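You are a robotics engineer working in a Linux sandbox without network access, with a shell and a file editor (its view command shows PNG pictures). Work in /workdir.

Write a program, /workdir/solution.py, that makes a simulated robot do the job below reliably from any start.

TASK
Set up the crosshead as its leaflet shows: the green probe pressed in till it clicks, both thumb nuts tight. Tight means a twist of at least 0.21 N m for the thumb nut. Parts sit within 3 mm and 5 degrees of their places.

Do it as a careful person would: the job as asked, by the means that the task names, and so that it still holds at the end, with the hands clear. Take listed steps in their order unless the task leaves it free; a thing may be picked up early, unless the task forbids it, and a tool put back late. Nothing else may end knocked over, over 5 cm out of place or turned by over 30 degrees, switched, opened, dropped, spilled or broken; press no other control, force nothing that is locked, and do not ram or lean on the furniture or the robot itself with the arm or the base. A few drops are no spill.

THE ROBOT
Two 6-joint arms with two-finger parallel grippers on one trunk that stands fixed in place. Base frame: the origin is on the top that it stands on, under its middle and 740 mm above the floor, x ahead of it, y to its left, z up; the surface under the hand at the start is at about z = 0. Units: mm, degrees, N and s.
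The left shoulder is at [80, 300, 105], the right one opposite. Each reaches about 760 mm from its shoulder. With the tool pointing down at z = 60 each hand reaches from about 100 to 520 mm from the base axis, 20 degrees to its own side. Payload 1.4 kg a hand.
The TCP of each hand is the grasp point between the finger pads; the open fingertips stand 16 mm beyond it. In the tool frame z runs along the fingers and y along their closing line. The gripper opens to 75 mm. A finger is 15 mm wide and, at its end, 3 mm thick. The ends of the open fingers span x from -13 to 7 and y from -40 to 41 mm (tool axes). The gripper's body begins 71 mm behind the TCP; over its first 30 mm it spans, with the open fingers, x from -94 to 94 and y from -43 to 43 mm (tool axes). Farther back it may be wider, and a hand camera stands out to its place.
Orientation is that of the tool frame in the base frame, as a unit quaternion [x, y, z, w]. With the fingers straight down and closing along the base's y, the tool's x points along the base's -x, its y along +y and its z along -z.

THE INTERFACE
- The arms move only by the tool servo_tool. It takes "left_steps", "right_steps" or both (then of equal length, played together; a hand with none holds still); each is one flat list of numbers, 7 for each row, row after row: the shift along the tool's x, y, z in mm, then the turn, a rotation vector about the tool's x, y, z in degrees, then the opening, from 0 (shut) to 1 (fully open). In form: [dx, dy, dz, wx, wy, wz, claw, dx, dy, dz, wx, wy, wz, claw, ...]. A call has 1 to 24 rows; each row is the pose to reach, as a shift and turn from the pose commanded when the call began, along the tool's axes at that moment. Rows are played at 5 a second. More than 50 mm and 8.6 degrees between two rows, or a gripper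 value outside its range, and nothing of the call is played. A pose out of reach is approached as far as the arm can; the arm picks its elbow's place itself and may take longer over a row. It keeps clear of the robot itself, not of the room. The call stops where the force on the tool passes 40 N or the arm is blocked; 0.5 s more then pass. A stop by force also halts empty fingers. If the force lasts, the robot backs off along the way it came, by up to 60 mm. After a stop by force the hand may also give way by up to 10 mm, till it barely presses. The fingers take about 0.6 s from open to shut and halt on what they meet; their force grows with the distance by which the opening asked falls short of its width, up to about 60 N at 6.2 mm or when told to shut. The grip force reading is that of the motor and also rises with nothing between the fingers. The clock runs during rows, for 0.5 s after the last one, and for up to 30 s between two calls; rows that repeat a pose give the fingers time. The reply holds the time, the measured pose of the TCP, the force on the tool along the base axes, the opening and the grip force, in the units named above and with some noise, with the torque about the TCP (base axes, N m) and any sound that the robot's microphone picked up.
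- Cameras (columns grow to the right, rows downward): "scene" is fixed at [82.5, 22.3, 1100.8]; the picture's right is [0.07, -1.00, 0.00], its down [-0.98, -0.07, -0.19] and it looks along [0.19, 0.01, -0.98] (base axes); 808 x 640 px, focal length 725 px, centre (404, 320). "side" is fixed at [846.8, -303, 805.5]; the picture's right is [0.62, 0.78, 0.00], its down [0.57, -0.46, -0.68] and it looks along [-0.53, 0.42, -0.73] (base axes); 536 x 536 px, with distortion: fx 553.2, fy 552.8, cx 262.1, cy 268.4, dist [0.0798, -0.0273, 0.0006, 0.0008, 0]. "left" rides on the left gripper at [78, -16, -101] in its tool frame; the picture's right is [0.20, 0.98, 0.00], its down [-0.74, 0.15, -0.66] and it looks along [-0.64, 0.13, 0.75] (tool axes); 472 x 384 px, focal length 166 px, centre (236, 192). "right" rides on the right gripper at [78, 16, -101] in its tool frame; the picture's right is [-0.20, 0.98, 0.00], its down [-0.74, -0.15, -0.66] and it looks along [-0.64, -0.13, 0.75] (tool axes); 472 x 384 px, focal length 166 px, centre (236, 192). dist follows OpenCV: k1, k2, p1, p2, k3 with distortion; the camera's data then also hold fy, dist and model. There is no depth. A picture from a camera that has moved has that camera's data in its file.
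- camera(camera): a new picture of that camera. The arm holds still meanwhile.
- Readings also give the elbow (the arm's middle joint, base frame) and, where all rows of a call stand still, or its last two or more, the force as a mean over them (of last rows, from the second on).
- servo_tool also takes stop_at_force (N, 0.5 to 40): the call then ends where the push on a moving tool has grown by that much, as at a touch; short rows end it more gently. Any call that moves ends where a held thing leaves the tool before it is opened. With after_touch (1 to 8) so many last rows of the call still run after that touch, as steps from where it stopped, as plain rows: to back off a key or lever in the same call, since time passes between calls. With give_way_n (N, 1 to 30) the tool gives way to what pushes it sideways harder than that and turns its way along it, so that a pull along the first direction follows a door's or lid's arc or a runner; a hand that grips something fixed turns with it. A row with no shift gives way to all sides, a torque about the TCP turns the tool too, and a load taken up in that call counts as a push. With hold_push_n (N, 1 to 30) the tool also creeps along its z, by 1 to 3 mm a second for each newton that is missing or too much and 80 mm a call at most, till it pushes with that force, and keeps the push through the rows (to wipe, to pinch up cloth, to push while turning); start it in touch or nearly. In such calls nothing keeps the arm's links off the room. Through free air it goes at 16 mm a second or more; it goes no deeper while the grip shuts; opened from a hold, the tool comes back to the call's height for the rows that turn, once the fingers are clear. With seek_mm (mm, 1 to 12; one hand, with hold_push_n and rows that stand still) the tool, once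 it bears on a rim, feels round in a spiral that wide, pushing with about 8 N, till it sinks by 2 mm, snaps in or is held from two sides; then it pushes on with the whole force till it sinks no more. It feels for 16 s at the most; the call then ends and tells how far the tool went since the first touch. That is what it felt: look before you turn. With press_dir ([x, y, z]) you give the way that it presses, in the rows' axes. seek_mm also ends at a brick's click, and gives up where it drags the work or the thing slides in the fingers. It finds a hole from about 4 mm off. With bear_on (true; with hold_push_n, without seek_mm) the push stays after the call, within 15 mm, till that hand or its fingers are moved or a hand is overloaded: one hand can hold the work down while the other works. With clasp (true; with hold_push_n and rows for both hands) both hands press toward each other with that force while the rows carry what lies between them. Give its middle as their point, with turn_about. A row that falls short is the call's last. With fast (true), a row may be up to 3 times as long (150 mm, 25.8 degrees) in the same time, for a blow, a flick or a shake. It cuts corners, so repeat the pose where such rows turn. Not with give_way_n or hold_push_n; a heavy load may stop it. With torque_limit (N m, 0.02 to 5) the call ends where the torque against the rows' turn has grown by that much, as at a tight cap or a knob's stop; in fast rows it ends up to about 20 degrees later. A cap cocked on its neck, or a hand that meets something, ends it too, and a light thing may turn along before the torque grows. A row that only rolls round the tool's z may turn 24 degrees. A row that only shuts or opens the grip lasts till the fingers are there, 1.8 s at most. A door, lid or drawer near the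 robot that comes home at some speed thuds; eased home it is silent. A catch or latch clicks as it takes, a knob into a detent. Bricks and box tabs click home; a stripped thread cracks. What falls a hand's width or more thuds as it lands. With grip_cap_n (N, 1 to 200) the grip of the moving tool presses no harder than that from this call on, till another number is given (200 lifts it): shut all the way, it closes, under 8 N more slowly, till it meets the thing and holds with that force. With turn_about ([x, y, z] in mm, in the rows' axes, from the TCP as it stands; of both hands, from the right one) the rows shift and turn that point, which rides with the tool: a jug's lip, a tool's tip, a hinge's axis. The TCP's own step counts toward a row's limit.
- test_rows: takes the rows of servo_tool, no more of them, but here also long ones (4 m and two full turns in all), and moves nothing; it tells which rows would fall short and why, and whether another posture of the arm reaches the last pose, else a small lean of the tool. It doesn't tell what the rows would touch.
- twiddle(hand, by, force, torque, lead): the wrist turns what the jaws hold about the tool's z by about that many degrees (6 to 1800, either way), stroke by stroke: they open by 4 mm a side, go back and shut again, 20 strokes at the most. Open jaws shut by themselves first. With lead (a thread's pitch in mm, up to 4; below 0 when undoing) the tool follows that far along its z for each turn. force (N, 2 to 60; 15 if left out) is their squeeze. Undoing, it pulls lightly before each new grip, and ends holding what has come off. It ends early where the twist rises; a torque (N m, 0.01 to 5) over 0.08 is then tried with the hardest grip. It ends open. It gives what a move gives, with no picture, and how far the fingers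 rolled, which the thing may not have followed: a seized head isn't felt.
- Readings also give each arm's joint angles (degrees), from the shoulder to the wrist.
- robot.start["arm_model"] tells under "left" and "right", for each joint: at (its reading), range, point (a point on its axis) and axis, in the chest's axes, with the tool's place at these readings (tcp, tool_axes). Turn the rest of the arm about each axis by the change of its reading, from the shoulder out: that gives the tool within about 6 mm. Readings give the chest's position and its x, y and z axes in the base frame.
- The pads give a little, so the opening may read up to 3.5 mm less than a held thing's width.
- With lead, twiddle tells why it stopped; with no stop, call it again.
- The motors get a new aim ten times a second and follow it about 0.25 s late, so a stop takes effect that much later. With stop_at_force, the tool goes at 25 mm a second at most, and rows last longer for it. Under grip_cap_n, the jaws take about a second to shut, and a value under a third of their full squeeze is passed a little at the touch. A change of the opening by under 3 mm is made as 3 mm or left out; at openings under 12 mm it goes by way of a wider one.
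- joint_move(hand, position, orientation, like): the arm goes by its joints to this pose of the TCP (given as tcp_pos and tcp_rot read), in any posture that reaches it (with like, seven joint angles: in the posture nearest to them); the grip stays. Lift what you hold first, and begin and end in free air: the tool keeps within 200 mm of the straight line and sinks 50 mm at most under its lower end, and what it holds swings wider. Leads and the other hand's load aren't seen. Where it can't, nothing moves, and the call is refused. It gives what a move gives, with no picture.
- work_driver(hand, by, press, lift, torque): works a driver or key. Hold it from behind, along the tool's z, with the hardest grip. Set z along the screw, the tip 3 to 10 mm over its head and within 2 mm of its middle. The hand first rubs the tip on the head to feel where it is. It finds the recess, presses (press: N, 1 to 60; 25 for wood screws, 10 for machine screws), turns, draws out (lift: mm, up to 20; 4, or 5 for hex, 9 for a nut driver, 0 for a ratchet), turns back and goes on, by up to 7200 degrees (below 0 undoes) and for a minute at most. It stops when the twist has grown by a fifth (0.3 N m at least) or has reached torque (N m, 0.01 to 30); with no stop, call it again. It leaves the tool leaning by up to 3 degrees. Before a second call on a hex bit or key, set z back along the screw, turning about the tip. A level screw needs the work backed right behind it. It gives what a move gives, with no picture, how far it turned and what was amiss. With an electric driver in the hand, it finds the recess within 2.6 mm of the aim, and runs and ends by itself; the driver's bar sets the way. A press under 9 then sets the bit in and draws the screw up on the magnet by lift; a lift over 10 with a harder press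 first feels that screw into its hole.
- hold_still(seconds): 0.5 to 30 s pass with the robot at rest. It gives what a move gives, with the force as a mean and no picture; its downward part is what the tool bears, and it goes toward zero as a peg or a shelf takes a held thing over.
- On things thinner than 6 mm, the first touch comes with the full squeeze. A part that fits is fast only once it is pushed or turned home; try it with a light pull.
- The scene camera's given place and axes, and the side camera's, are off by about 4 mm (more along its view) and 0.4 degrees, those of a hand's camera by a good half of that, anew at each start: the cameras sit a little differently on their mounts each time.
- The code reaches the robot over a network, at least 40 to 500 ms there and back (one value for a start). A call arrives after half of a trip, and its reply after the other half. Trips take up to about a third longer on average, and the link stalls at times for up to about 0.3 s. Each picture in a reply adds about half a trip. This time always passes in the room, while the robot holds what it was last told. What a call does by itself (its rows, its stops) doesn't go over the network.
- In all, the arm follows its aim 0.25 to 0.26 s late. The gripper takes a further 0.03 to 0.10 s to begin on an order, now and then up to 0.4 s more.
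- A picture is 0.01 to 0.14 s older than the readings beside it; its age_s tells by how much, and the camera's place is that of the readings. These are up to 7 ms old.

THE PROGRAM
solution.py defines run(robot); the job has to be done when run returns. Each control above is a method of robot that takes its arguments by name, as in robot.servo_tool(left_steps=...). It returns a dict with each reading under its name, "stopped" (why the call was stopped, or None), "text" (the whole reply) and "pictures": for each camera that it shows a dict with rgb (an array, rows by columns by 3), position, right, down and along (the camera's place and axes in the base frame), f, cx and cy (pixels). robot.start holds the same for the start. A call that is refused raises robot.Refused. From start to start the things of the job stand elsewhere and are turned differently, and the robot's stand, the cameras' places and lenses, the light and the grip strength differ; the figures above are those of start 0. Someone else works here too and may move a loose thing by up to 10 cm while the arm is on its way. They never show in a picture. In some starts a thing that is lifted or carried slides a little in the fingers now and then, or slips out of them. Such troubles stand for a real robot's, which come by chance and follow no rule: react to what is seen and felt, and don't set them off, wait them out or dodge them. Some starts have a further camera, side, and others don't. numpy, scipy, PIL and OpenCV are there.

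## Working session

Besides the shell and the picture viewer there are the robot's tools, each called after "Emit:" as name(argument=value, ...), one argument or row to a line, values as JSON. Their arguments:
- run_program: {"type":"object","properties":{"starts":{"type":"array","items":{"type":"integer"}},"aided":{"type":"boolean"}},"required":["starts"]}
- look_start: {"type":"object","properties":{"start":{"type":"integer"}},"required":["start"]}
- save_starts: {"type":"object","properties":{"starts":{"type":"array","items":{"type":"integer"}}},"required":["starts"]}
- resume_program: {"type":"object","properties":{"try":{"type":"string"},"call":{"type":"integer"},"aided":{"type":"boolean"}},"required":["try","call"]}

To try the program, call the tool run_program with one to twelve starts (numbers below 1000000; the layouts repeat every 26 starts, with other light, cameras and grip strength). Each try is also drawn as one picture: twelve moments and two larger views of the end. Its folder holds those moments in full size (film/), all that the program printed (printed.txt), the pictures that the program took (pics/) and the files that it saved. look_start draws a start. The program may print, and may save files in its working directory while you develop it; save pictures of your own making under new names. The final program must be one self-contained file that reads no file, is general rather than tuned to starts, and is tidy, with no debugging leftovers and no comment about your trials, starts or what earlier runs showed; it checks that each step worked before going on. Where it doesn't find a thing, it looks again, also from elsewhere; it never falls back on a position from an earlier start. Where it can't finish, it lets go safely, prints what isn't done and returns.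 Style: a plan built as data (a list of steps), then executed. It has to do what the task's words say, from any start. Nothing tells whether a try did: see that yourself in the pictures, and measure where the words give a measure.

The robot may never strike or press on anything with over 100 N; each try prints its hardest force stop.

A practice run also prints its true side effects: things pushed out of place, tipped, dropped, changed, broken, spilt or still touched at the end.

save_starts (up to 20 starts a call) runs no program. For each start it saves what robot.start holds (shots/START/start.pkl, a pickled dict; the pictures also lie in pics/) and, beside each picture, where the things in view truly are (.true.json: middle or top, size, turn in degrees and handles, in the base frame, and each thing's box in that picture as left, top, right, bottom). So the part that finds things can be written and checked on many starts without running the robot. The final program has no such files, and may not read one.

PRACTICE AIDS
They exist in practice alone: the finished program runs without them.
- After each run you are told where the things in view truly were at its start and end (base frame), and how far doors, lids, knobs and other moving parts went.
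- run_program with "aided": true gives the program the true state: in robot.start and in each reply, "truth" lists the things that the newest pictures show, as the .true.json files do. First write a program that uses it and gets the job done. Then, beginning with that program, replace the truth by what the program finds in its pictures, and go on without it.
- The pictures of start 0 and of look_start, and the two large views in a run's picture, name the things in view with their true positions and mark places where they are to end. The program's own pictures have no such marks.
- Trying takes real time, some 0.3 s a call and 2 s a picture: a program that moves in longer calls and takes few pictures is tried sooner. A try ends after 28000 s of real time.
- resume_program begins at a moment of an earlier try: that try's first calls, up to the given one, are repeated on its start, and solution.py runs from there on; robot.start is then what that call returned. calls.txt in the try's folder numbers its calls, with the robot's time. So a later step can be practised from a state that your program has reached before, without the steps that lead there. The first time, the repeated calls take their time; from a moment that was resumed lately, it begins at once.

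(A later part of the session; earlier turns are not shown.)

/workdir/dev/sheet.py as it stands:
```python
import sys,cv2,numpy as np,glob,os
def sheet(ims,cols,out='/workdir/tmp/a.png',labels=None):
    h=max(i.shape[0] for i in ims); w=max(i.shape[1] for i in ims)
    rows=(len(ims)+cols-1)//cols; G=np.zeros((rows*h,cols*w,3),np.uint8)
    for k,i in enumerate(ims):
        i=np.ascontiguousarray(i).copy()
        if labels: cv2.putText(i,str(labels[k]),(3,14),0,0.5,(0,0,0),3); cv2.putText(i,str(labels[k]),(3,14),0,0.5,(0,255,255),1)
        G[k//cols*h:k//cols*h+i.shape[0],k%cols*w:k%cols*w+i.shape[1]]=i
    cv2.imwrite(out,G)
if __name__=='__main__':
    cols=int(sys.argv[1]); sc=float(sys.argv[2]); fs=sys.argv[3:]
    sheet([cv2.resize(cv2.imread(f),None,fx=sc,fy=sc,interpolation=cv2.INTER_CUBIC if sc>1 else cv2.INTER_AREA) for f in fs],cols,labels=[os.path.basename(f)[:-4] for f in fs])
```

```bash
cd /workdir; cat dev/hooks.py; cat dev/tr.sh dev/lg.sh; cat src/f_survey.py
```

```text
import time as _t, pickle as _pk, traceback as _tb
np.set_printoptions(precision=2,suppress=True,linewidth=220)
_LOG=open('log.txt','w',buffering=1); _N=[0,0,0.]; _T0=_t.time(); _FITS=[]
def _f(a):
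    if isinstance(a,(float,np.floating)): return '%.2f'%a
    if isinstance(a,list): return '['+' '.join(_f(x) for x in a)+']'
    return str(a)
def dbg(*a): _LOG.write('%d t%.0f '%(_N[0],_N[2])+' '.join(_f(x) for x in a)+'\n')
def dbg_fit(tag,view,shape,fit,others):
    _N[1]+=1; dbg('#%d'%_N[1],tag,'agree %.2f n %d'%(fit.agreement,fit.count))
    c=view.project(carry(fit.T,shape.middle+(UP*0 if shape is not BLOCK else UP*0))); d=norm(view.T[:3,3]-carry(fit.T,shape.middle)); half=float(np.clip(1.3*shape.reach*view.focal[0]/d,28,130)); k=160/half
    M=np.array([[k,0,k*(half-c[0])],[0,k,k*(half-c[1])]],float)
    im=cv2.warpAffine((255*(np.clip(view.rgb,0,255)/255)**.8).astype(np.uint8)[:,:,::-1].copy(),M,(320,320),flags=cv2.INTER_CUBIC)
    o=Outline(view,shape,fit.T,others)
    if len(o.points):
        for p in o.at(fit.T)[0]@M[:,:2].T+M[:,2]: cv2.circle(im,tuple(np.round(p*4).astype(int)),4,(0,0,255),-1,cv2.LINE_AA,2)
    cv2.putText(im,'%s %.2f'%(tag,fit.agreement),(3,314),0,.5,(0,255,255),1); cv2.imwrite('f%03d.jpg'%_N[1],im,[cv2.IMWRITE_JPEG_QUALITY,92])
    _FITS.append(dict(truth=_TR.get('now'),given=view.given,i=_N[1],call=_N[0],tag=tag,cam=view.T.copy(),T=fit.T.copy(),tool=view.hiders[0][1] if view.hiders else None,width=2*view.hiders[0][0].half if view.hiders else None,agree=fit.agreement))
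_TR={}
_KEYS={'stopped','text','pictures','truth'}
class _Robot:
    def __init__(s,r): s._r=r; s.start=r.start; s.Refused=r.Refused
    def __getattr__(s,n):
        f=getattr(s._r,n)
        def g(**k):
            r=f(**k); _N[0]+=1; _N[2]=r.get('clock',_N[2])
            if r.get('stopped'): dbg('STOPPED',r['stopped'])
            for key in r:
                if key not in _KEYS and key not in s.start and not any(w in key for w in ('mean force','joints allow','taken','stopped in','stops so far')) and n!='test_rows': dbg('KEY',n,key,str(r[key])[:200])
            if 'truth' in r and r.get('pictures'):
                _TR['now']=r['truth']
                for t in r['truth']:
                    old=[o for o in _TR.setdefault(t['name'],[]) if norm(np.subtract(o[:3],t['centre']))<2.5 and abs(o[3]-t['tilt'])<3]
                    if not old:
                        _TR[t['name']].append([*t['centre'],t['tilt']])
                        if _N[0]>3: dbg('TRUTH',t['name'],np.array(t['centre']),t['tilt'])
            return r
        return g
import sys as _sys, types as _ty
def _named(robot): return dict(SHAPES,BLOCK=BLOCK,RACK=RACK,POST=POST,LEAFLET=LEAFLET,ARM_BASE=ARM_BASE,robot=robot)
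def _mod(): m=_ty.ModuleType(__name__); m.__dict__.update(globals()); _sys.modules[__name__]=m
def _dump(job,name):
    _mod(); ids={id(v):k for k,v in _named(job.robot).items()}
    ids.update({id(a.reply):'reply' for a in job.arms})
    if job.table: ids[id(job.table)]='table'
    class P(_pk.Pickler):
        def persistent_id(s,o): return ids.get(id(o))
    P(open('state_%s.pkl'%name,'wb')).dump((job,_N[0])); dbg('STATE',name,'call',_N[0])
def _load(robot,path):
    _mod(); d=_named(robot); d['reply']=robot.start; d['table']=None
    class U(_pk.Unpickler):
        def persistent_load(s,k): return d[k]
    job,_N[0]=U(open(path,'rb')).load(); return job
_perform=Job.perform
def _perf(job,step):
    _dump(job,[i for i,x in enumerate(PLAN) if x is step][0]); return _perform(job,step)
Job.perform=_perf
_run=run
def run(robot):
    try: globals().get('devrun',_run)(_Robot(robot))
    except Exception: dbg(_tb.format_exc()); print(_tb.format_exc()[-400:])
    finally: _pk.dump(_FITS,open('fits.pkl','wb')); dbg('END real %.0f'%(_t.time()-_T0))
_vinit=View.__init__
def _vi(s,p,*a): _vinit(s,p,*a); s.given=np.array(p['position'])
View.__init__=_vi
_cal=Arm.calibrate
def _c(arm,*a): _cal(arm,*a); arm.sightings[-1].lag=arm.aim-arm.q; arm.sightings[-1].held=arm.held and arm.held.kind
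Arm.calibrate=_c
#!/bin/bash
# tr.sh run : troubles with hold lines before
W=${W:-150} /workdir/dev/lg.sh $1 | grep -E " hold |TROUBLE|set down|STOPPED|KEY|rake|pushing|strokes" | awk '/ hold /{h=$0;next}{if(h!=""){print h;h=""};print}'
#!/bin/bash
# lg.sh [run] : compact log
r=${1:-$(ls -d /workdir/runs/*|tail -1)}; [ -d "$r" ] || r=$(ls -d /workdir/runs/$1*|tail -1)
grep -v -E " (found|calibrated) |stops so far|^left_|^right_|changed by as much" $r/log.txt | sed -E 's/ +/ /g; s/\[ /[/g; s/Step\(kind=//' | cut -c1-${W:-220}
# ---------------------------------------------------------------- finding things by their colours

TABLE_COLOUR = np.array([0.66, 1.0, 0.83], np.float32)
BACKDROPS = ("table", "ground", "dim")
STANDING, LYING = np.eye(4), pose(about(1, 84.5), (-29, 0, 4.6))
LEANING = pose(about(1, 36))


def ramp(x, low, high):
    return np.clip((x - low) / (high - low), 0, 1)


def colour_maps(view, covered=()):
    """How much each pixel looks like each material; spheres in `covered` blank out the arms."""
    r, g, b = np.moveaxis(view.rgb, -1, 0)
    table = (g > 1.25 * r) & (g > 1.05 * b) & (g < 2 * r)
    glare = ramp(np.minimum(r, g), 205, 235) * ramp(b / (r + 1), 0.97, 0.88)
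    typical = np.median(view.rgb[table], 0) if table.any() else 100 * TABLE_COLOUR
    r, g, b = np.moveaxis(view.rgb / typical * TABLE_COLOUR + 0.02, -1, 0)
    grey = (r + g + b) / 3
    solid, warm, blue = ramp(r / g, 0.74, 0.86), ramp(b / r, 0.9, 0.76), ramp(b / g, 1.15, 1.35)
    green = ramp(b / g, 0.76, 0.68) * ramp(r / g, 0.76, 0.66)
    plain = solid * (1 - warm) * (1 - blue)
    brightest = cv2.dilate(grey, np.ones((7, 7)))
    maps = {"solid": solid, "warm": np.maximum(warm * solid, glare), "blue": blue, "green": green,
            "table": (1 - solid) * (1 - blue) * (1 - green), "cold": 1 - warm * ramp(grey, 0.5, 1),
            "steel": plain * ramp(grey, 0.6, 0.9), "black": solid * (1 - warm) * ramp(grey, 1.5, 1.2),
            "white": solid * ramp(b / r, 0.6, 0.72) * ramp(grey, 0.9, 1.2),
            "hole": ramp(grey / brightest, 0.85, 0.6), "shade": ramp(grey / brightest, 0.9, 0.75),
            "face": ramp(grey / brightest, 0.55, 0.75)}
    maps["dim"], maps["ground"] = 1 - maps["white"], maps["table"] + 0.8 * blue
    seen = np.ones(grey.shape, np.float32)
    for x, y, z, radius in covered:
        point = carry(inverse(view.T), (x, y, z))
        if point[2] > radius:
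            cv2.circle(seen, np.round(view.pixels(point)).astype(int), int(radius * view.focal[0] / point[2]), 0, -1)
    seen[[0, -1]] = seen[:, [0, -1]] = 0
    return {name: (m * seen + 0.5 * (1 - seen) * (name in BACKDROPS)).astype(np.float32) for name, m in maps.items()}


def circles(z, *radii):
    return np.vstack([r * spokes(12) + z * UP for r in radii])


def border(z, a, b):
    return np.vstack([lattice((-a, a), np.linspace(-b, b, 5), [z]), lattice(np.linspace(-a, a, 5), (-b, b), [z])])


@dataclass
class Look:
    """How a thing looks when it rests in one way: zones of (material, points, share expected)."""

    kind: str
    zones: list
    rest: np.ndarray = field(default_factory=lambda: STANDING)
    yaws: tuple = (0,)
    stride: float = 1.2


LOOKS = [
    Look("sleeve", [("steel", circles(40, 17, 24), 1), ("ground", circles(40, 32), 0.7), ("hole", circles(30, 1), 0.7)]),
    Look("guider", [("warm", circles(20, 7, 13), 0.9), ("ground", circles(20, 20), 0.7), ("face", circles(20, 13), 0.9),
                    ("shade", circles(28, 5), 0.8)]),
    Look("ring", [("warm", circles(16, 18.5, 24), 1), ("ground", circles(16, 32), 0.7), ("cold", circles(16, 4, 11), 0.8)]),
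    Look("carrier", [("black", circles(22, 19, 24), 1), ("ground", circles(14, 35), 0.9), ("shade", circles(22, 14), 0.4)]),
    Look("die", [("steel", circles(17, 13), 0.9), ("steel", circles(26, 5), 0.9), ("ground", circles(17, 21), 0.8)]),
    Look("heater", [("white", circles(58, 1, 5.5), 1), ("face", circles(58, 1), 1), ("dim", circles(56, 12.5), 0.7),
                    ("ground", circles(50, 16), 0.45)]),
    Look("probe", [("green", circles(46, 1, 4), 1), ("warm", circles(24, 14), 0.55)], flat(0, 0, 0, 22)),
    Look("plate", [("black", lattice((-53, -30, -18, 18, 30, 53), (-15, 15), [10]), 1), ("ground", border(5, 64, 28), 0.9),
                   ("ground", circles(5, 4), 0.8)], yaws=range(0, 180, 6), stride=3),
    Look("collar", [("steel", circles(9, 7.7), 0.9), ("hole", circles(9, 1), 1), ("ground", circles(9, 15), 0.8)]),
    Look("nut", [("warm", circles(14, 7, 12), 1), ("face", circles(14, 7, 11), 1), ("hole", circles(14, 1), 1),
                 ("ground", circles(14, 20), 0.7)]),
    Look("heater", [("white", lattice([-4], (-4, 4), (41, 47, 54)), 1), ("solid", lattice([-4], [0], (4, 12, 20, 28)), 0.8),
                    ("ground", lattice([0], (-9.5, 9.5), (2, 12, 22)), 0.9), ("ground", lattice([0], (-13, 13), (42, 54)), 0.9),
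                    ("ground", lattice([0], (-3, 3), (-6, 65)), 0.9)], LYING, range(0, 360, 8), 2),
]
BLOCK_LOOK = Look("block", [("steel", lattice((-52, -27, 27, 52), (-52, -25, 25, 52), [TOP]), 1), ("blue", border(10, 67, 79), 0.5),
                            ("table", border(10, 100, 94), 0.8), ("face", border(TOP, 54, 54), 1)], yaws=range(0, 180, 5), stride=4)
RACK_LOOK = Look("rack", [("warm", lattice((-12, 12), np.linspace(-98, 98, 8), [44]), 1), ("table", border(30, 34, 116), 0.8)],
                 yaws=range(0, 180, 4), stride=5)
LEAFLET_LOOK = Look("leaflet", [("white", lattice([0], np.linspace(-200, 200, 9), (8, 50)), 0.8),
                                ("table", lattice([0], np.linspace(-200, 200, 9), (-10, -25)), 0.9),
                                ("table", lattice([0], (-235, -222, 222, 235), (5, 20, 35)), 0.9),
                                ("hole", lattice([0], np.linspace(-190, 190, 20), np.linspace(20, 160, 8)), 0.12)],
                    LEANING, range(0, 360, 3), 8)


def likeness(view, maps, look, places, yaw):
    """Of many places on the table, those where a thing of this look may stand, with their scores."""
    scores, eye = np.ones(len(places)), inverse(view.T)
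    for material, points, share in look.zones:
        local = carry(flat(0, 0, yaw) @ look.rest, points) @ eye[:3, :3].T
        value = sample(maps[material], view.pixels(carry(eye, places)[:, None] + local)).mean(1) / share
        scores = scores * (np.minimum(value, 1) + 0.1 * value) / 1.1
        places, scores = places[scores > 0.25], scores[scores > 0.25]
        if not len(places):
            break
    return places, scores


def spot(view, maps, look, count=8):
    """The best places for a look, as (score, pose), best first."""
    material, points, _ = look.zones[0]
    anchor = carry(look.rest, points[0])
    rows, columns = np.nonzero(maps[material] > 0.5)
    hits = view.on_level(np.c_[columns, rows].astype(float), anchor[2])
    hits = hits[(np.abs(hits[:, 0] - 350) < 550) & (np.abs(hits[:, 1]) < 1100)]
    cells = np.round(hits[:, :2] / look.stride) @ (1, 1j)
    hits = hits[np.unique(cells, return_index=True)[1]]
    hits = hits[near_table(view, maps, hits, look)]
    found = []
    for yaw in look.yaws if len(hits) else ():
        places, scores = likeness(view, maps, look, hits - about(2, yaw) @ anchor, yaw)
        found += [(score, place, yaw) for score, place in zip(scores, places)]
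    best = []
    for score, place, yaw in sorted(found, key=lambda f: -f[0]):
        T = flat(place[0], place[1], yaw) @ look.rest
        if all(norm(T[:2, 3] - other[:2, 3]) > 15 for _, other in best):
            best.append((score, T))
        if len(best) == count:
            break
    return best


def near_table(view, maps, points, look):
    """Which points show close enough to the table's colour to be the rim of a thing."""
    away = cv2.distanceTransform((maps["ground"] < 0.75).astype(np.uint8), cv2.DIST_L2, 3)
    return sample(away, view.project(points)) * norm(points - view.T[:3, 3], axis=1) / view.focal[0] < 15 + 8 * look.stride


def blank(view, maps, thing):
    """Takes a known thing out of the colour maps, but for the block's base, against which parts still show."""
    for piece in thing.shape.pieces[:1 if thing.kind == "leaflet" else None]:
        if piece[:, 2].max() > 10 or thing.kind != "block":
            outline = cv2.convexHull(view.project(carry(thing.T, piece)).round().astype(np.int32))
            for name, m in maps.items():
                cv2.fillConvexPoly(m, outline, 0.7 * (name in BACKDROPS))


def spot_parts(view, maps, kinds, hiders):
    """What may be loose parts of these kinds."""
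    for look in LOOKS:
        shape, spread = SHAPES[look.kind], np.array([3, 3, 0, 0, 0, 5 * (len(look.yaws) > 1)])
        for score, T in spot(view, maps, look, 14) if look.kind in kinds else ():
            options = dict(pivot=pose(p=T[:3, 3]), others=hiders)
            fit = fit_shape(view, shape, T, spread, **options)
            if score > 0.6 > fit.agreement:
                fit = search_shape(view, shape, T, spread, shifts(T, 4, 1), 0.8, 2, reaches=(1.5, 1.5), **options)
            yield Thing(look.kind, shape, fit.T, trust=score * min(1, fit.agreement / 0.7))


def shows_bare(view, maps, part, hiders):
    """Whether a view shows bare table where a part should be."""
    look = next(look for look in LOOKS if look.kind == part.kind and lying(look.rest) == lying(part.T))
    points = (carry(part.T, look.zones[0][1])[:, None] + circles(0, 0, 6)[11:]).reshape(-1, 3)
    uv = view.project(points)
    if not view.inside(uv).all() or sample(maps["table"], uv).mean() < 0.9:
        return False
    return not view.hidden(points[::13], hiders, 5).any()


def overlap(a, b):
    """Whether two things stand too close to be both real."""
    inner = carry(inverse(a.T) @ b.T, (b.shape.hull - b.shape.middle) * 0.7 + b.shape.middle)
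    return a.shape.distance(inner).min() < 0 or norm((a.place - b.place)[:2]) < (32 if a.kind == b.kind else 15)
```

```bash
cd /workdir; awk '$1>=484' runs/035_start14/log.txt | cut -c1-330 | head -70; ls runs/035_start14/pics | tail -30 | tr '\n' ' '
```

```text
484 t792 TRUTH thrust collar [ 324. -148.  139.] 3
484 t792 TRUTH thrust collar [ 384. -207.  135.] 2
484 t792 #160 locate block agree 0.74 n 48
484 t792 stopped at [-3.61 -0.62  0.52] [2.23 0.24]
488 t797 #161 locate block agree 0.68 n 21
488 t797 #162 inspect collar agree 0.85 n 48
488 t797 verified collar 0.85 48 0.06 [0.85 0.40 0.37 0.32 0.23 0.17 0.16 0.09]
488 t797 STATE 19 call 488
488 t797 hold nut right 10.08 tilt 30 [1.51 0.   8.25] 40 25 bank 0.00
489 t800 swept right [ 19.55  47.52  41.02  61.73  78.57 -17.5 ] [ 0.14  0.57 -0.71  0.37 -0.13 -0.25] [ 0.1  -0.3   1.29] False
490 t800 #163 locate nut agree 0.89 n 63
490 t800 sighted nut [ 606.42 -139.48    1.78] [ 608.15 -139.19    0.01] 0.86
491 t803 swept right [ 13.09  56.91  40.31  54.5   75.76 -23.12] [-0.21  0.28 -0.14 -0.62 -0.24 -0.44] [-0.44 -0.93  0.11] False
492 t803 #164 locate nut agree 0.00 n 0
492 t803 #165 locate nut agree 0.00 n 0
492 t803 TROUBLE the nut is not where it was seen
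496 t814 swept right [-74.95 -34.65  88.08  80.91  90.18   0.03] [-0.2  -0.21 -0.15  0.26  0.13  0.24] [ 0.11 -1.63 -1.1 ] False
497 t819 swept left [-75.87 -34.59  87.5   81.02  89.9   -0.08] [ 0.31 -0.55  0.29  0.04  0.08  0.33] [-1.9   1.97  1.47] False
498 t819 found 2 of 2 ('nut', 1.04, [458.0, -106.0]) ('nut', 0.41, [611.0, -143.0])
499 t823 swept left [-140.91  -35.08   87.77   80.98   89.22   -0.56] [ 0.86 -0.3   0.32  0.05  0.82  0.86] [-0.37 -0.78  1.42] False
500 t826 swept right [-139.89  -34.95   87.87   81.08   89.99    0.26] [-0.3  -0.12 -0.04  0.14  0.09 -0.03] [ 0.43 -0.38  0.38] False
501 t826 found 2 of 2 ('nut', 1.04, [458.0, -106.0]) ('nut', 0.41, [611.0, -143.0])
502 t826 found 2 of 2 ('nut', 1.04, [458.0, -106.0]) ('nut', 0.41, [611.0, -143.0])
503 t832 swept left [  1.65 -35.33  88.13  81.71  91.01   1.11] [-0.75  0.05  0.1  -0.66 -0.5  -0.47] [-3.62 -2.61 -1.53] False
504 t837 swept right [ -0.41 -35.06  88.    81.39  89.71  -0.3 ] [ 0.56 -0.04 -0.04 -0.27  0.38  0.18] [-1.61 -0.59 -0.81] False
505 t837 found 2 of 2 ('nut', 1.04, [458.0, -106.0]) ('nut', 0.41, [611.0, -143.0])
505 t837 hold nut right 10.40 tilt 10 [-0.69  0.    6.46] 0 25 bank 0.00
506 t843 swept left [  0.32 -15.02  56.68 -30.03  89.59  -1.29] [-0.81  0.27  0.07 -0.74 -0.09  0.86] [-2.87 -1.1   1.3 ] False
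507 t846 swept right [16.09 33.21 62.54 73.13 91.57 15.92] [ 0.12  0.87 -1.29  0.46  0.17  0.3 ] [0.28 1.47 0.02] False
508 t846 #166 locate nut agree 0.98 n 42
508 t846 sighted nut [ 458.18 -103.32   -1.99] [ 456.89 -103.91   -0.01] 1.00
509 t849 swept right [24.81 39.98 68.   61.8  92.48 24.81] [ 0.05  0.46 -0.4   0.16  0.45  0.12] [-0.17  2.2  -0.79] False
510 t849 #167 locate nut agree 0.93 n 47
510 t849 sighted nut [ 456.01 -103.89    0.52] [ 456.46 -103.99    0.01] 0.92
515 t856 at grasp [-0.29 -0.65 -1.2   0.19  0.14  0.19] [ 3.9  2.6 -0.2]
516 t857 shut 28.80 53.30 [ 0.09 -0.45 -0.75  0.26  0.15  0.2 ] [1.37 0.99 0.63]
518 t858 TRUTH thumb nut [ 462. -107.   26.] 0
518 t858 #168 grip nut agree 0.92 n 53
519 t860 swept right [24.64 39.57 62.1  68.53 92.85 24.87] [-0.17  0.01 -1.21  0.76  0.06  0.09] [-0.08 -0.58  1.08] True
520 t863 swept right [29.48  7.59 81.72 79.94 89.49  4.92] [-0.06 -0.04 -0.35 -0.07 -0.19 -0.05] [-0.76  0.13  1.85] True
521 t863 TRUTH thumb nut [ 325. -148.  170.] 1
521 t863 #169 locate block agree 0.88 n 128
521 t863 #170 locate block agree 0.91 n 128
521 t863 #171 grip nut agree 0.87 n 60
523 t866 TRUTH thumb nut [ 325. -147.  160.] 1
523 t866 #172 locate block agree 0.92 n 130
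525 t868 above -0.40 4.20 [-0.28  4.65  2.36]
526 t870 peck [-0.63  4.54  0.77] [-2.05 -0.61 -5.03  0.25 -0.71  0.01]
527 t871 sank [-0.8   4.65  0.36] [ 0.65  0.35 -4.12 -0.11  0.2  -0.01]
528 t871 TRUTH thumb nut [ 322. -143.  157.] 1
528 t871 #173 locate block agree 0.88 n 131
528 t871 stopped at [-0.68  5.1  10.61] [0.08 0.13]
528 t871 #174 grip nut agree 0.87 n 60
528 t871 slid [-0.73  4.94  0.73]
534 t878 above -0.08 -0.13 [0.6  0.11 2.21]
535 t879 peck [0.65 0.24 1.17] [-0.47 -0.72 -3.34  0.22 -0.2   0.03]
536 t880 sank [0.48 0.48 0.9 ] [ 0.4  -0.37 -4.71  0.08  0.11  0.02]
537 t880 TRUTH thumb nut [ 325. -146.  157.] 2
537 t880 #175 locate block agree 0.89 n 130
537 t880 stopped at [ 0.38  0.42 11.42] [0.33 0.21]
537 t880 #176 grip nut agree 0.84 n 59
537 t880 slid [0.93 0.37 0.7 ]
541 t885 above -0.33 -0.21 [0.11 0.51 1.92]
542 t887 peck [-0.11 -0.56 -0.96] [-0.74 -0.63 -2.29  0.2  -0.27  0.02]
543 t888 sank [-0.23 -0.4  -1.46] [ 0.45 -0.02 -4.37 -0.01  0.14 -0.01]
544 t888 TRUTH thumb nut [ 324. -147.  154.] 0
544 t888 #177 locate block agree 0.89 n 129
544 t888 stopped at [ 0.11 -0.16  7.63] [ 0.23 -0.05]
548 t893 #178 locate block agree 0.89 n 128
548 t893 #179 inspect nut agree 0.97 n 59
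965_right.json 965_right.png 967_right.json 967_right.png 969_right.json 969_right.png 971_right.json 971_right.png 973_right.json 973_right.png 975_right.json 975_right.png 977_right.json 977_right.png 979_right.json 979_right.png 984_scene.json 984_scene.png 987_scene.json 987_scene.png 988_side.json 988_side.png 991_scene.json 991_scene.png 994_left.json 994_left.png 996_left.json 996_left.png 998_left.json 998_left.png 
```

View /workdir/runs/035_start14/film.png

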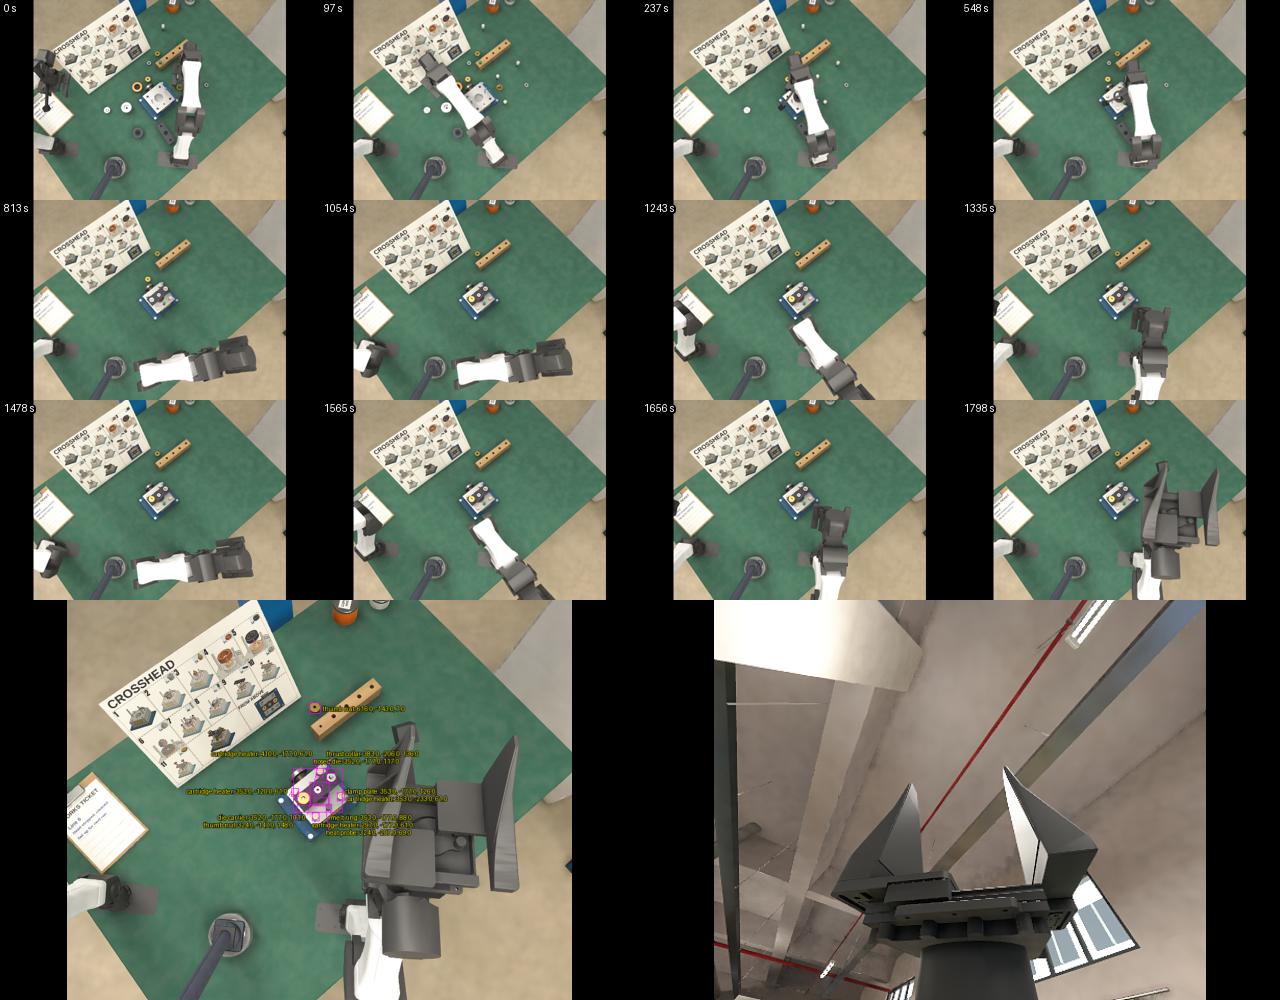

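```bash
cd /workdir; ls runs/035_start14/pics | awk -F_ '$1>=488 && $1<=505' | grep png | tr '\n' ' '; grep -n -E "TROUBLE|nut agree|found" runs/035_start14/log.txt | awk -F: '{print $2 $3}' | awk '$1>600' | cut -c1-150 | uniq -f2 | head -40; python dev/sheet.py 4 1 runs/035_start14/f16[345].jpg; cat src/c_sight.py
```

```text
488_right.png 490_right.png 492_right.png 501_right.png 505_right.png 613 t1030 #183 inspect nut agree 0.94 n 62
615 t1035 #184 locate nut agree 0.96 n 62
617 t1038 #185 locate nut agree 0.00 n 0
617 t1038 #186 locate nut agree 0.00 n 0
617 t1038 TROUBLE the nut is not where it was seen
623 t1053 found 1 of 1 ('nut', 0.36, [529.0, -164.0])
656 t1123 TROUBLE the nut is out of reach
661 t1156 found 0 of 1
694 t1225 TROUBLE no nut is in sight
699 t1236 found 0 of 1
732 t1306 TROUBLE no nut is in sight
737 t1316 found 0 of 1
770 t1386 TROUBLE no nut is in sight
775 t1397 found 0 of 1
808 t1466 TROUBLE no nut is in sight
813 t1478 found 0 of 1
846 t1547 TROUBLE no nut is in sight
851 t1558 found 0 of 1
884 t1627 TROUBLE no nut is in sight
889 t1638 found 0 of 1
922 t1707 TROUBLE no nut is in sight
927 t1718 found 0 of 1
960 t1787 TROUBLE no nut is in sight
# ---------------------------------------------------------------- pictures


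def sample(image, uv, mode=cv2.INTER_LINEAR):
    """The image's values at an array of pixel positions."""
    shape = uv.shape[:-1]
    uv = uv.reshape(-1, 2).astype(np.float32)
    grid = np.resize(uv, (len(uv) // 1024 + 1, 1024, 2))
    values = cv2.remap(image, grid, None, mode, borderMode=cv2.BORDER_REPLICATE)
    return values.reshape((-1,) + image.shape[2:])[:len(uv)].reshape(shape + image.shape[2:])


def camera_pose(picture):
    u, _, v = np.linalg.svd(np.array([picture[k] for k in ("right", "down", "along")], float).T)
    return pose(u @ v, picture["position"])


class View:
    """A picture, the best known pose of its camera, and the solids that hide part of it."""

    def __init__(self, picture, T, hiders=()):
        self.T, self.hiders = T, list(hiders)
        self.focal = np.array([picture["f"], picture.get("fy", picture["f"])])
        self.centre = np.array([picture["cx"], picture["cy"]]) - 0.5
        rgb = np.asarray(picture["rgb"], np.float32)
        if picture.get("dist") is not None:
            K = np.array([[self.focal[0], 0, self.centre[0]], [0, self.focal[1], self.centre[1]], [0, 0, 1]])
            rgb = cv2.undistort(rgb, K, np.array(picture["dist"], float))
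        self.rgb = cv2.GaussianBlur(rgb, (0, 0), 0.6)
        r, g, b = np.moveaxis(self.rgb, -1, 0)
        self.tones = np.dstack([(r + g + b) / 3, 1.3 * (r - g), 0.6 * (r + g) - 1.2 * b])
        self.size = np.array(rgb.shape[1::-1])

    def pixels(self, points):
        """Pixel positions of points of the camera's frame."""
        return self.centre + self.focal * points[..., :2] / np.maximum(points[..., 2:], 1)

    def project(self, points):
        return self.pixels(carry(inverse(self.T), points))

    def inside(self, uv, border=3):
        return ((uv > border) & (uv < self.size - 1 - border)).all(-1)

    def on_level(self, uv, z):
        """Where the rays through pixels meet a level plane."""
        rays = np.concatenate([(uv - self.centre) / self.focal, np.ones_like(uv[..., :1])], -1) @ self.T[:3, :3].T
        return self.T[:3, 3] + rays * (z - self.T[2, 3]) / np.minimum(rays[..., 2:], -1e-3)

    def hidden(self, points, solids, margin):
        """Which points of the base frame lie behind one of the solids, given as (shape, pose)."""
        eye = self.T[:3, 3]
        rays, length = unit(eye - points), norm(eye - points, axis=1)
        found = np.zeros(len(points), bool)
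        for shape, T in solids:
            middle, reach = carry(T, shape.middle), shape.reach + max(margin, 0)
            along = ((middle - points) * rays).sum(1)
            near = (norm(middle - points - along[:, None] * rays, axis=1) < reach) & (along > -reach) & ~found
            if near.any():
                s = along[near, None] + np.arange(-reach, reach, 2.0)
                d = shape.distance(carry(inverse(T), points[near, None] + s[..., None] * rays[near, None]))
                found[near] = ((d < np.minimum(margin, s / 3 - 0.7)) & (s > 0) & (s < length[near, None] - 20)).any(1)
        return found


@dataclass
class Fit:
    """Where a shape and its pivot were seen, and how well its edges agreed with the picture."""

    T: np.ndarray
    pivot: np.ndarray
    agreement: float
    count: int
    information: np.ndarray


class Outline:
    """The edges of a shape that a view should show if the shape stood near a pose."""

    def __init__(self, view, shape, T, others=()):
        points, tangents, contrasts = shape.edges(carry(inverse(T), view.T[:3, 3]))
        placed = carry(T, points)
        seen = view.inside(view.project(placed)) & ~view.hidden(placed, [(shape, T)], -0.3)
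        seen &= ~view.hidden(placed, [*view.hiders, *others], 1.5)
        self.view, self.points, self.tangents, self.contrasts = view, points[seen], tangents[seen], contrasts[seen]

    def at(self, T):
        """Pixel positions and normals of the edges, for one pose of the shape or many."""
        M = inverse(self.view.T) @ T
        R = np.swapaxes(M[..., :3, :3], -1, -2)
        points = self.points @ R + M[..., None, :3, 3]
        uv = self.view.pixels(points)
        along = unit(self.view.pixels(points + 0.1 * self.tangents @ R) - uv)
        return uv, np.stack([-along[..., 1], along[..., 0]], -1)

    def strength(self, step):
        """Edge strength of steps in tone across the edges (first axis: the edges)."""
        contrast = self.contrasts.reshape((-1,) + (1,) * (step.ndim - 2))
        return np.where(contrast == 0, norm(step, axis=-1), contrast * step[..., 0])

    def scores(self, poses, blur):
        """How well each pose lays the edges on steps of the picture, from 0 to 1."""
        tones = cv2.GaussianBlur(self.view.tones, (0, 0), blur)
        uv, normal = (np.swapaxes(a, 0, 1) for a in self.at(poses))
        along = normal[..., ::-1] * (1, -1)
        across, beside = (sample(tones, uv + blur * d) - sample(tones, uv - blur * d) for d in (normal, along))
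        return np.tanh(np.maximum(self.strength(across) - norm(beside, axis=-1), 0) / 18).mean(0)

    def measure(self, T, reach):
        """For each edge point the offset of the nearest clear step, and whether there is one."""
        uv, normal = self.at(T)
        s = np.arange(-reach - 1, reach + 1.01, 0.5)
        tones = sample(self.view.tones, uv[:, None] + normal[:, None] * s[:, None], cv2.INTER_CUBIC)
        g, s = self.strength(tones[:, 2:] - tones[:, :-2]), s[2:-2]
        before, peak, after = g[:, :-2], g[:, 1:-1], g[:, 2:]
        merit = np.where((peak >= before) & (peak > after), np.minimum(peak, 12 + 0.3 * peak), 0)
        i, k = np.arange(len(g)), (merit * np.exp(-(s / reach) ** 2)).argmax(1)
        before, peak, after = before[i, k], peak[i, k], after[i, k]
        offset = s[k] + 0.25 * np.clip((before - after) / np.minimum(before - 2 * peak + after, -1e-6), -1, 1)
        return uv + normal * offset[:, None], normal, np.where(merit[i, k] > 4, np.minimum(peak / 15, 1), 0)


def fit_shape(view, shape, T, spread, pivot=None, start=None, others=(), reaches=(3, 2, 1.5, 1.5)):
    """Fits a shape's edges to a view.

    The shape is expected at T, give or take `spread` along and about the axes of `pivot`.
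    """
    pivot = T if pivot is None else pivot
    tail, spread = inverse(pivot) @ T, np.maximum(spread, 1e-3)
    x = np.zeros(6) if start is None else untwist(inverse(pivot) @ start @ inverse(tail))
    outline = Outline(view, shape, pivot @ twist(x) @ tail, others)
    if len(outline.points) < 12:
        return Fit(T, pivot, 0.0, 0, np.zeros((6, 6)))
    for reach in reaches:
        target, normal, weight = outline.measure(pivot @ twist(x) @ tail, reach)
        for scale in (reach / 2, reach / 3, reach / 4):
            poses = np.array([pivot @ twist(x + d) @ tail for d in np.vstack([np.zeros(6), 0.01 * np.eye(6)])])
            errors = ((outline.at(poses)[0] - target) * normal).sum(-1)
            error, J = errors[0], (errors[1:] - errors[0]).T / 0.01
            w = weight / (1 + (error / scale) ** 2) ** 2
            information = J.T @ (w[:, None] * J)
            x = x - np.linalg.solve(information + np.diag(spread ** -2.0), J.T @ (w * error) + x / spread ** 2)
    agreement = float(np.mean(np.sqrt(weight) * (np.abs(error) < 0.7)))
    return Fit(pivot @ twist(x) @ tail, pivot @ twist(x), agreement, len(error), information)


def shifts(T, span, step, yaws=(0,), plane=np.eye(4)):
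    """Poses round T, shifted along the x and y axes of a plane."""
    offsets = np.arange(-span, span + 0.1, step)
    turns = pose(about(2, np.array(yaws, float)) @ T[:3, :3], T[:3, 3])
    return (pose(p=lattice(offsets, offsets, [0]) @ plane[:3, :3].T)[:, None] @ turns).reshape(-1, 4, 4)


def search_shape(view, shape, T, spread, guesses, blur=1.2, tries=3, **options):
    """Fits a shape from the best few of many guessed poses."""
    outline = Outline(view, shape, T, options.get("others", ()))
    if len(outline.points) < 12:
        return Fit(T, T, 0.0, 0, np.zeros((6, 6)))
    scores, middles = outline.scores(guesses, blur), view.project(guesses[:, :3, 3])
    fits = []
    for _ in range(tries):
        best = scores.argmax()
        fits.append(fit_shape(view, shape, T, spread, start=guesses[best], **options))
        scores[norm(middles - middles[best], axis=1) < 2.5 * blur] = -1
    return max(fits, key=lambda f: f.agreement * min(1, f.count / (0.7 * len(outline.points))))
```

```bash
cd /workdir; p(){ echo "== $1"; awk -v a=$2 -v b=$3 '$1>=a && $1<=b' runs/035_start$1/log.txt | sed -E 's/ +/ /g; s/\[ /[/g' | cut -c1-200; }; p 7 85 90; p 20 61 66; p 16 33 38; p 18 727 734; p 11 20 26
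```

```text
== 7
85 t161 #25 locate block agree 0.90 n 178
85 t161 #26 inspect sleeve agree 0.61 n 67
85 t161 verified sleeve 0.61 67 0.06 [0.61 0.55 0.24 0.11 0.13 0.13 0.12 0.07 0.18 0.12 0.11]
85 t161 STATE 6 call 85
85 t161 hold guider left 3.03 tilt 10 [-0.69 0. 12.96] 0 45 bank -0.00
86 t166 swept left [-9.08 33.53 59.51 74.1 88.91 -6.52] [-0.17 0.14 0.01 -0.03 -0.11 -0.2 ] [1.68 1.37 3.89] False
87 t166 #27 locate guider agree 0.91 n 132
87 t166 sighted guider [419.01 323.6 -2.15] [418.41 323.98 -0.04] 0.84
88 t168 swept left [-2.42 20.46 91.05 56.62 90.1 -0.11] [0.11 -0.28 0.19 -0.42 0.28 0.14] [-1.61 -0.48 0.4 ] False
89 t168 TRUTH brass guider [462. 396. 22.] 0
89 t168 #28 locate guider agree 0.00 n 143
89 t168 #29 locate guider agree 0.01 n 141
89 t168 TROUBLE the guider is not where it was seen
== 20
61 t130 #21 locate block agree 0.93 n 175
61 t130 #22 inspect sleeve agree 0.83 n 63
61 t130 verified sleeve 0.83 63 0.19 [0.83 0.81 0.45 0.20 0.16 0.24 0.23 0.24 0.21 0.15 0.11]
61 t130 STATE 6 call 61
61 t130 hold guider right 3.30 tilt 10 [-0.69 0. 12.96] 80 -45 bank 0.00
62 t136 swept right [64.54 24.68 71.42 70.03 88.67 -15.18] [0.21 0.19 0.03 -0.19 -0.13 -0.28] [0.07 1.95 5.86] False
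63 t136 #23 locate guider agree 0.89 n 145
63 t136 sighted guider [166.83 47.53 1.24] [166.62 48.08 0.02] 0.87
64 t138 swept right [75. 19.39 90.98 56. 90.92 -5.26] [-0.05 -0.25 0.38 -0.46 -0.06 0.27] [-0.91 0.08 1.8 ] False
65 t138 TRUTH brass guider [265. 69. 22.] 1
65 t138 #24 locate guider agree 0.03 n 145
65 t138 #25 locate guider agree 0.04 n 145
65 t138 TROUBLE the guider is not where it was seen
== 16
33 t70 hold sleeve left 4.77 tilt 10 [-0.69 0. 32.96] 10 -90 bank -0.00
34 t74 swept left [-16.97 -11.52 109.73 70.44 90.97 -7.39] [-0.33 0.01 -0.12 0.24 -0.4 -0.41] [0.18 -0.14 -0.39] False
35 t74 #13 locate sleeve agree 0.88 n 89
35 t74 sighted sleeve [278.42 303.85 -3.69] [276.09 304.45 -0.01] 0.80
36 t76 swept left [0.43 -12.97 127.31 54.45 93.36 10.01] [0.29 -0.74 0.73 -0.38 0.35 -0.12] [1.18 -0.39 0.67] False
37 t76 TRUTH flow sleeve [283. 359. 20.] 0
37 t76 #14 locate sleeve agree 0.10 n 89
37 t76 #15 locate sleeve agree 0.17 n 83
37 t76 TROUBLE the sleeve is not where it was seen
== 18
727 t965 TRUTH thumb nut [325. -133. 148.] 0
727 t965 #204 locate block agree 0.98 n 110
727 t965 #205 inspect nut agree 0.89 n 63
727 t965 verified nut 0.89 63 1.40 [0.89 0.89 0.82 0.08 0.13]
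727 t965 STATE 21 call 727
727 t965 hold nut right 10.99 tilt -10 [-1.28 0. 6.8 ] 0 -220 bank -0.00
728 t969 swept right [11.49 47.72 57.07 82.35 85.62 13.08] [-0.13 0.26 -0.01 0.55 -0.37 -0.04] [3.61 0.78 2. ] False
729 t969 TRUTH thumb nut [429. -260. 7.] 0
729 t969 #206 locate nut agree 0.00 n 0
729 t969 #207 locate nut agree 0.00 n 0
729 t969 TROUBLE the nut is not where it was seen
732 t976 swept right [-74.98 -35.87 89.25 80.29 89.92 -0.46] [-0.12 0.36 -0.91 0.61 0.2 0.05] [-0.3 0.81 -2.57] False
733 t981 swept left [-74.9 -34.64 87.87 80.27 90.67 1.44] [-1.24 -0.43 -0.05 0.76 -0.91 -0.75] [0.58 3.84 1.58] False
734 t981 found 1 of 1 ('nut', 1.02, [426.0, -275.0])
734 t981 hold nut right 9.18 tilt 15 [-0.32 0. 6.92] -60 20 bank 0.00
== 11
20 t56 swept left [54.14 8. 81.92 40.32 84.41 -4.66] [0.42 -0.14 0.2 0.48 0.39 0.15] [-3.38 -4.02 -1.2 ] False
21 t56 #7 locate block agree 0.24 n 175
21 t56 #8 locate block agree 0.94 n 209
21 t56 calibrated left True [-2.74 2.29 0.38 6.27 -2.25 -1.44] [-0.04 1.52 0.8 -0.47 -1.17 0. ] [21.91 0.34 7.37 -0.16 0.55 0.69] [77.23 -17.1 -97.49]
22 t60 swept left [85.08 34.81 52.8 72.91 142.74 77.35] [0.32 1.21 -2.23 1.35 0.42 0.93] [-2.34 2.82 0.6 ] False
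23 t60 #9 locate block agree 0.95 n 225
23 t60 calibrated left True [-1.49 0.74 1.74 6.15 -1.58 -0.04] [-0.42 1.35 0.69 -0.57 0.08 -0.05] [34.4 3.61 3.07 0.05 0.27 0.37] [77.28 -16.83 -97.5 ]
24 t66 swept left [40.73 32.58 47.91 74.72 43.01 -76.47] [-0.17 0.36 -0.47 5.71 -0.44 -0.02] [14.68 -12.28 7.32] False
24 t66 TROUBLE the left arm fell short: it was held back
```

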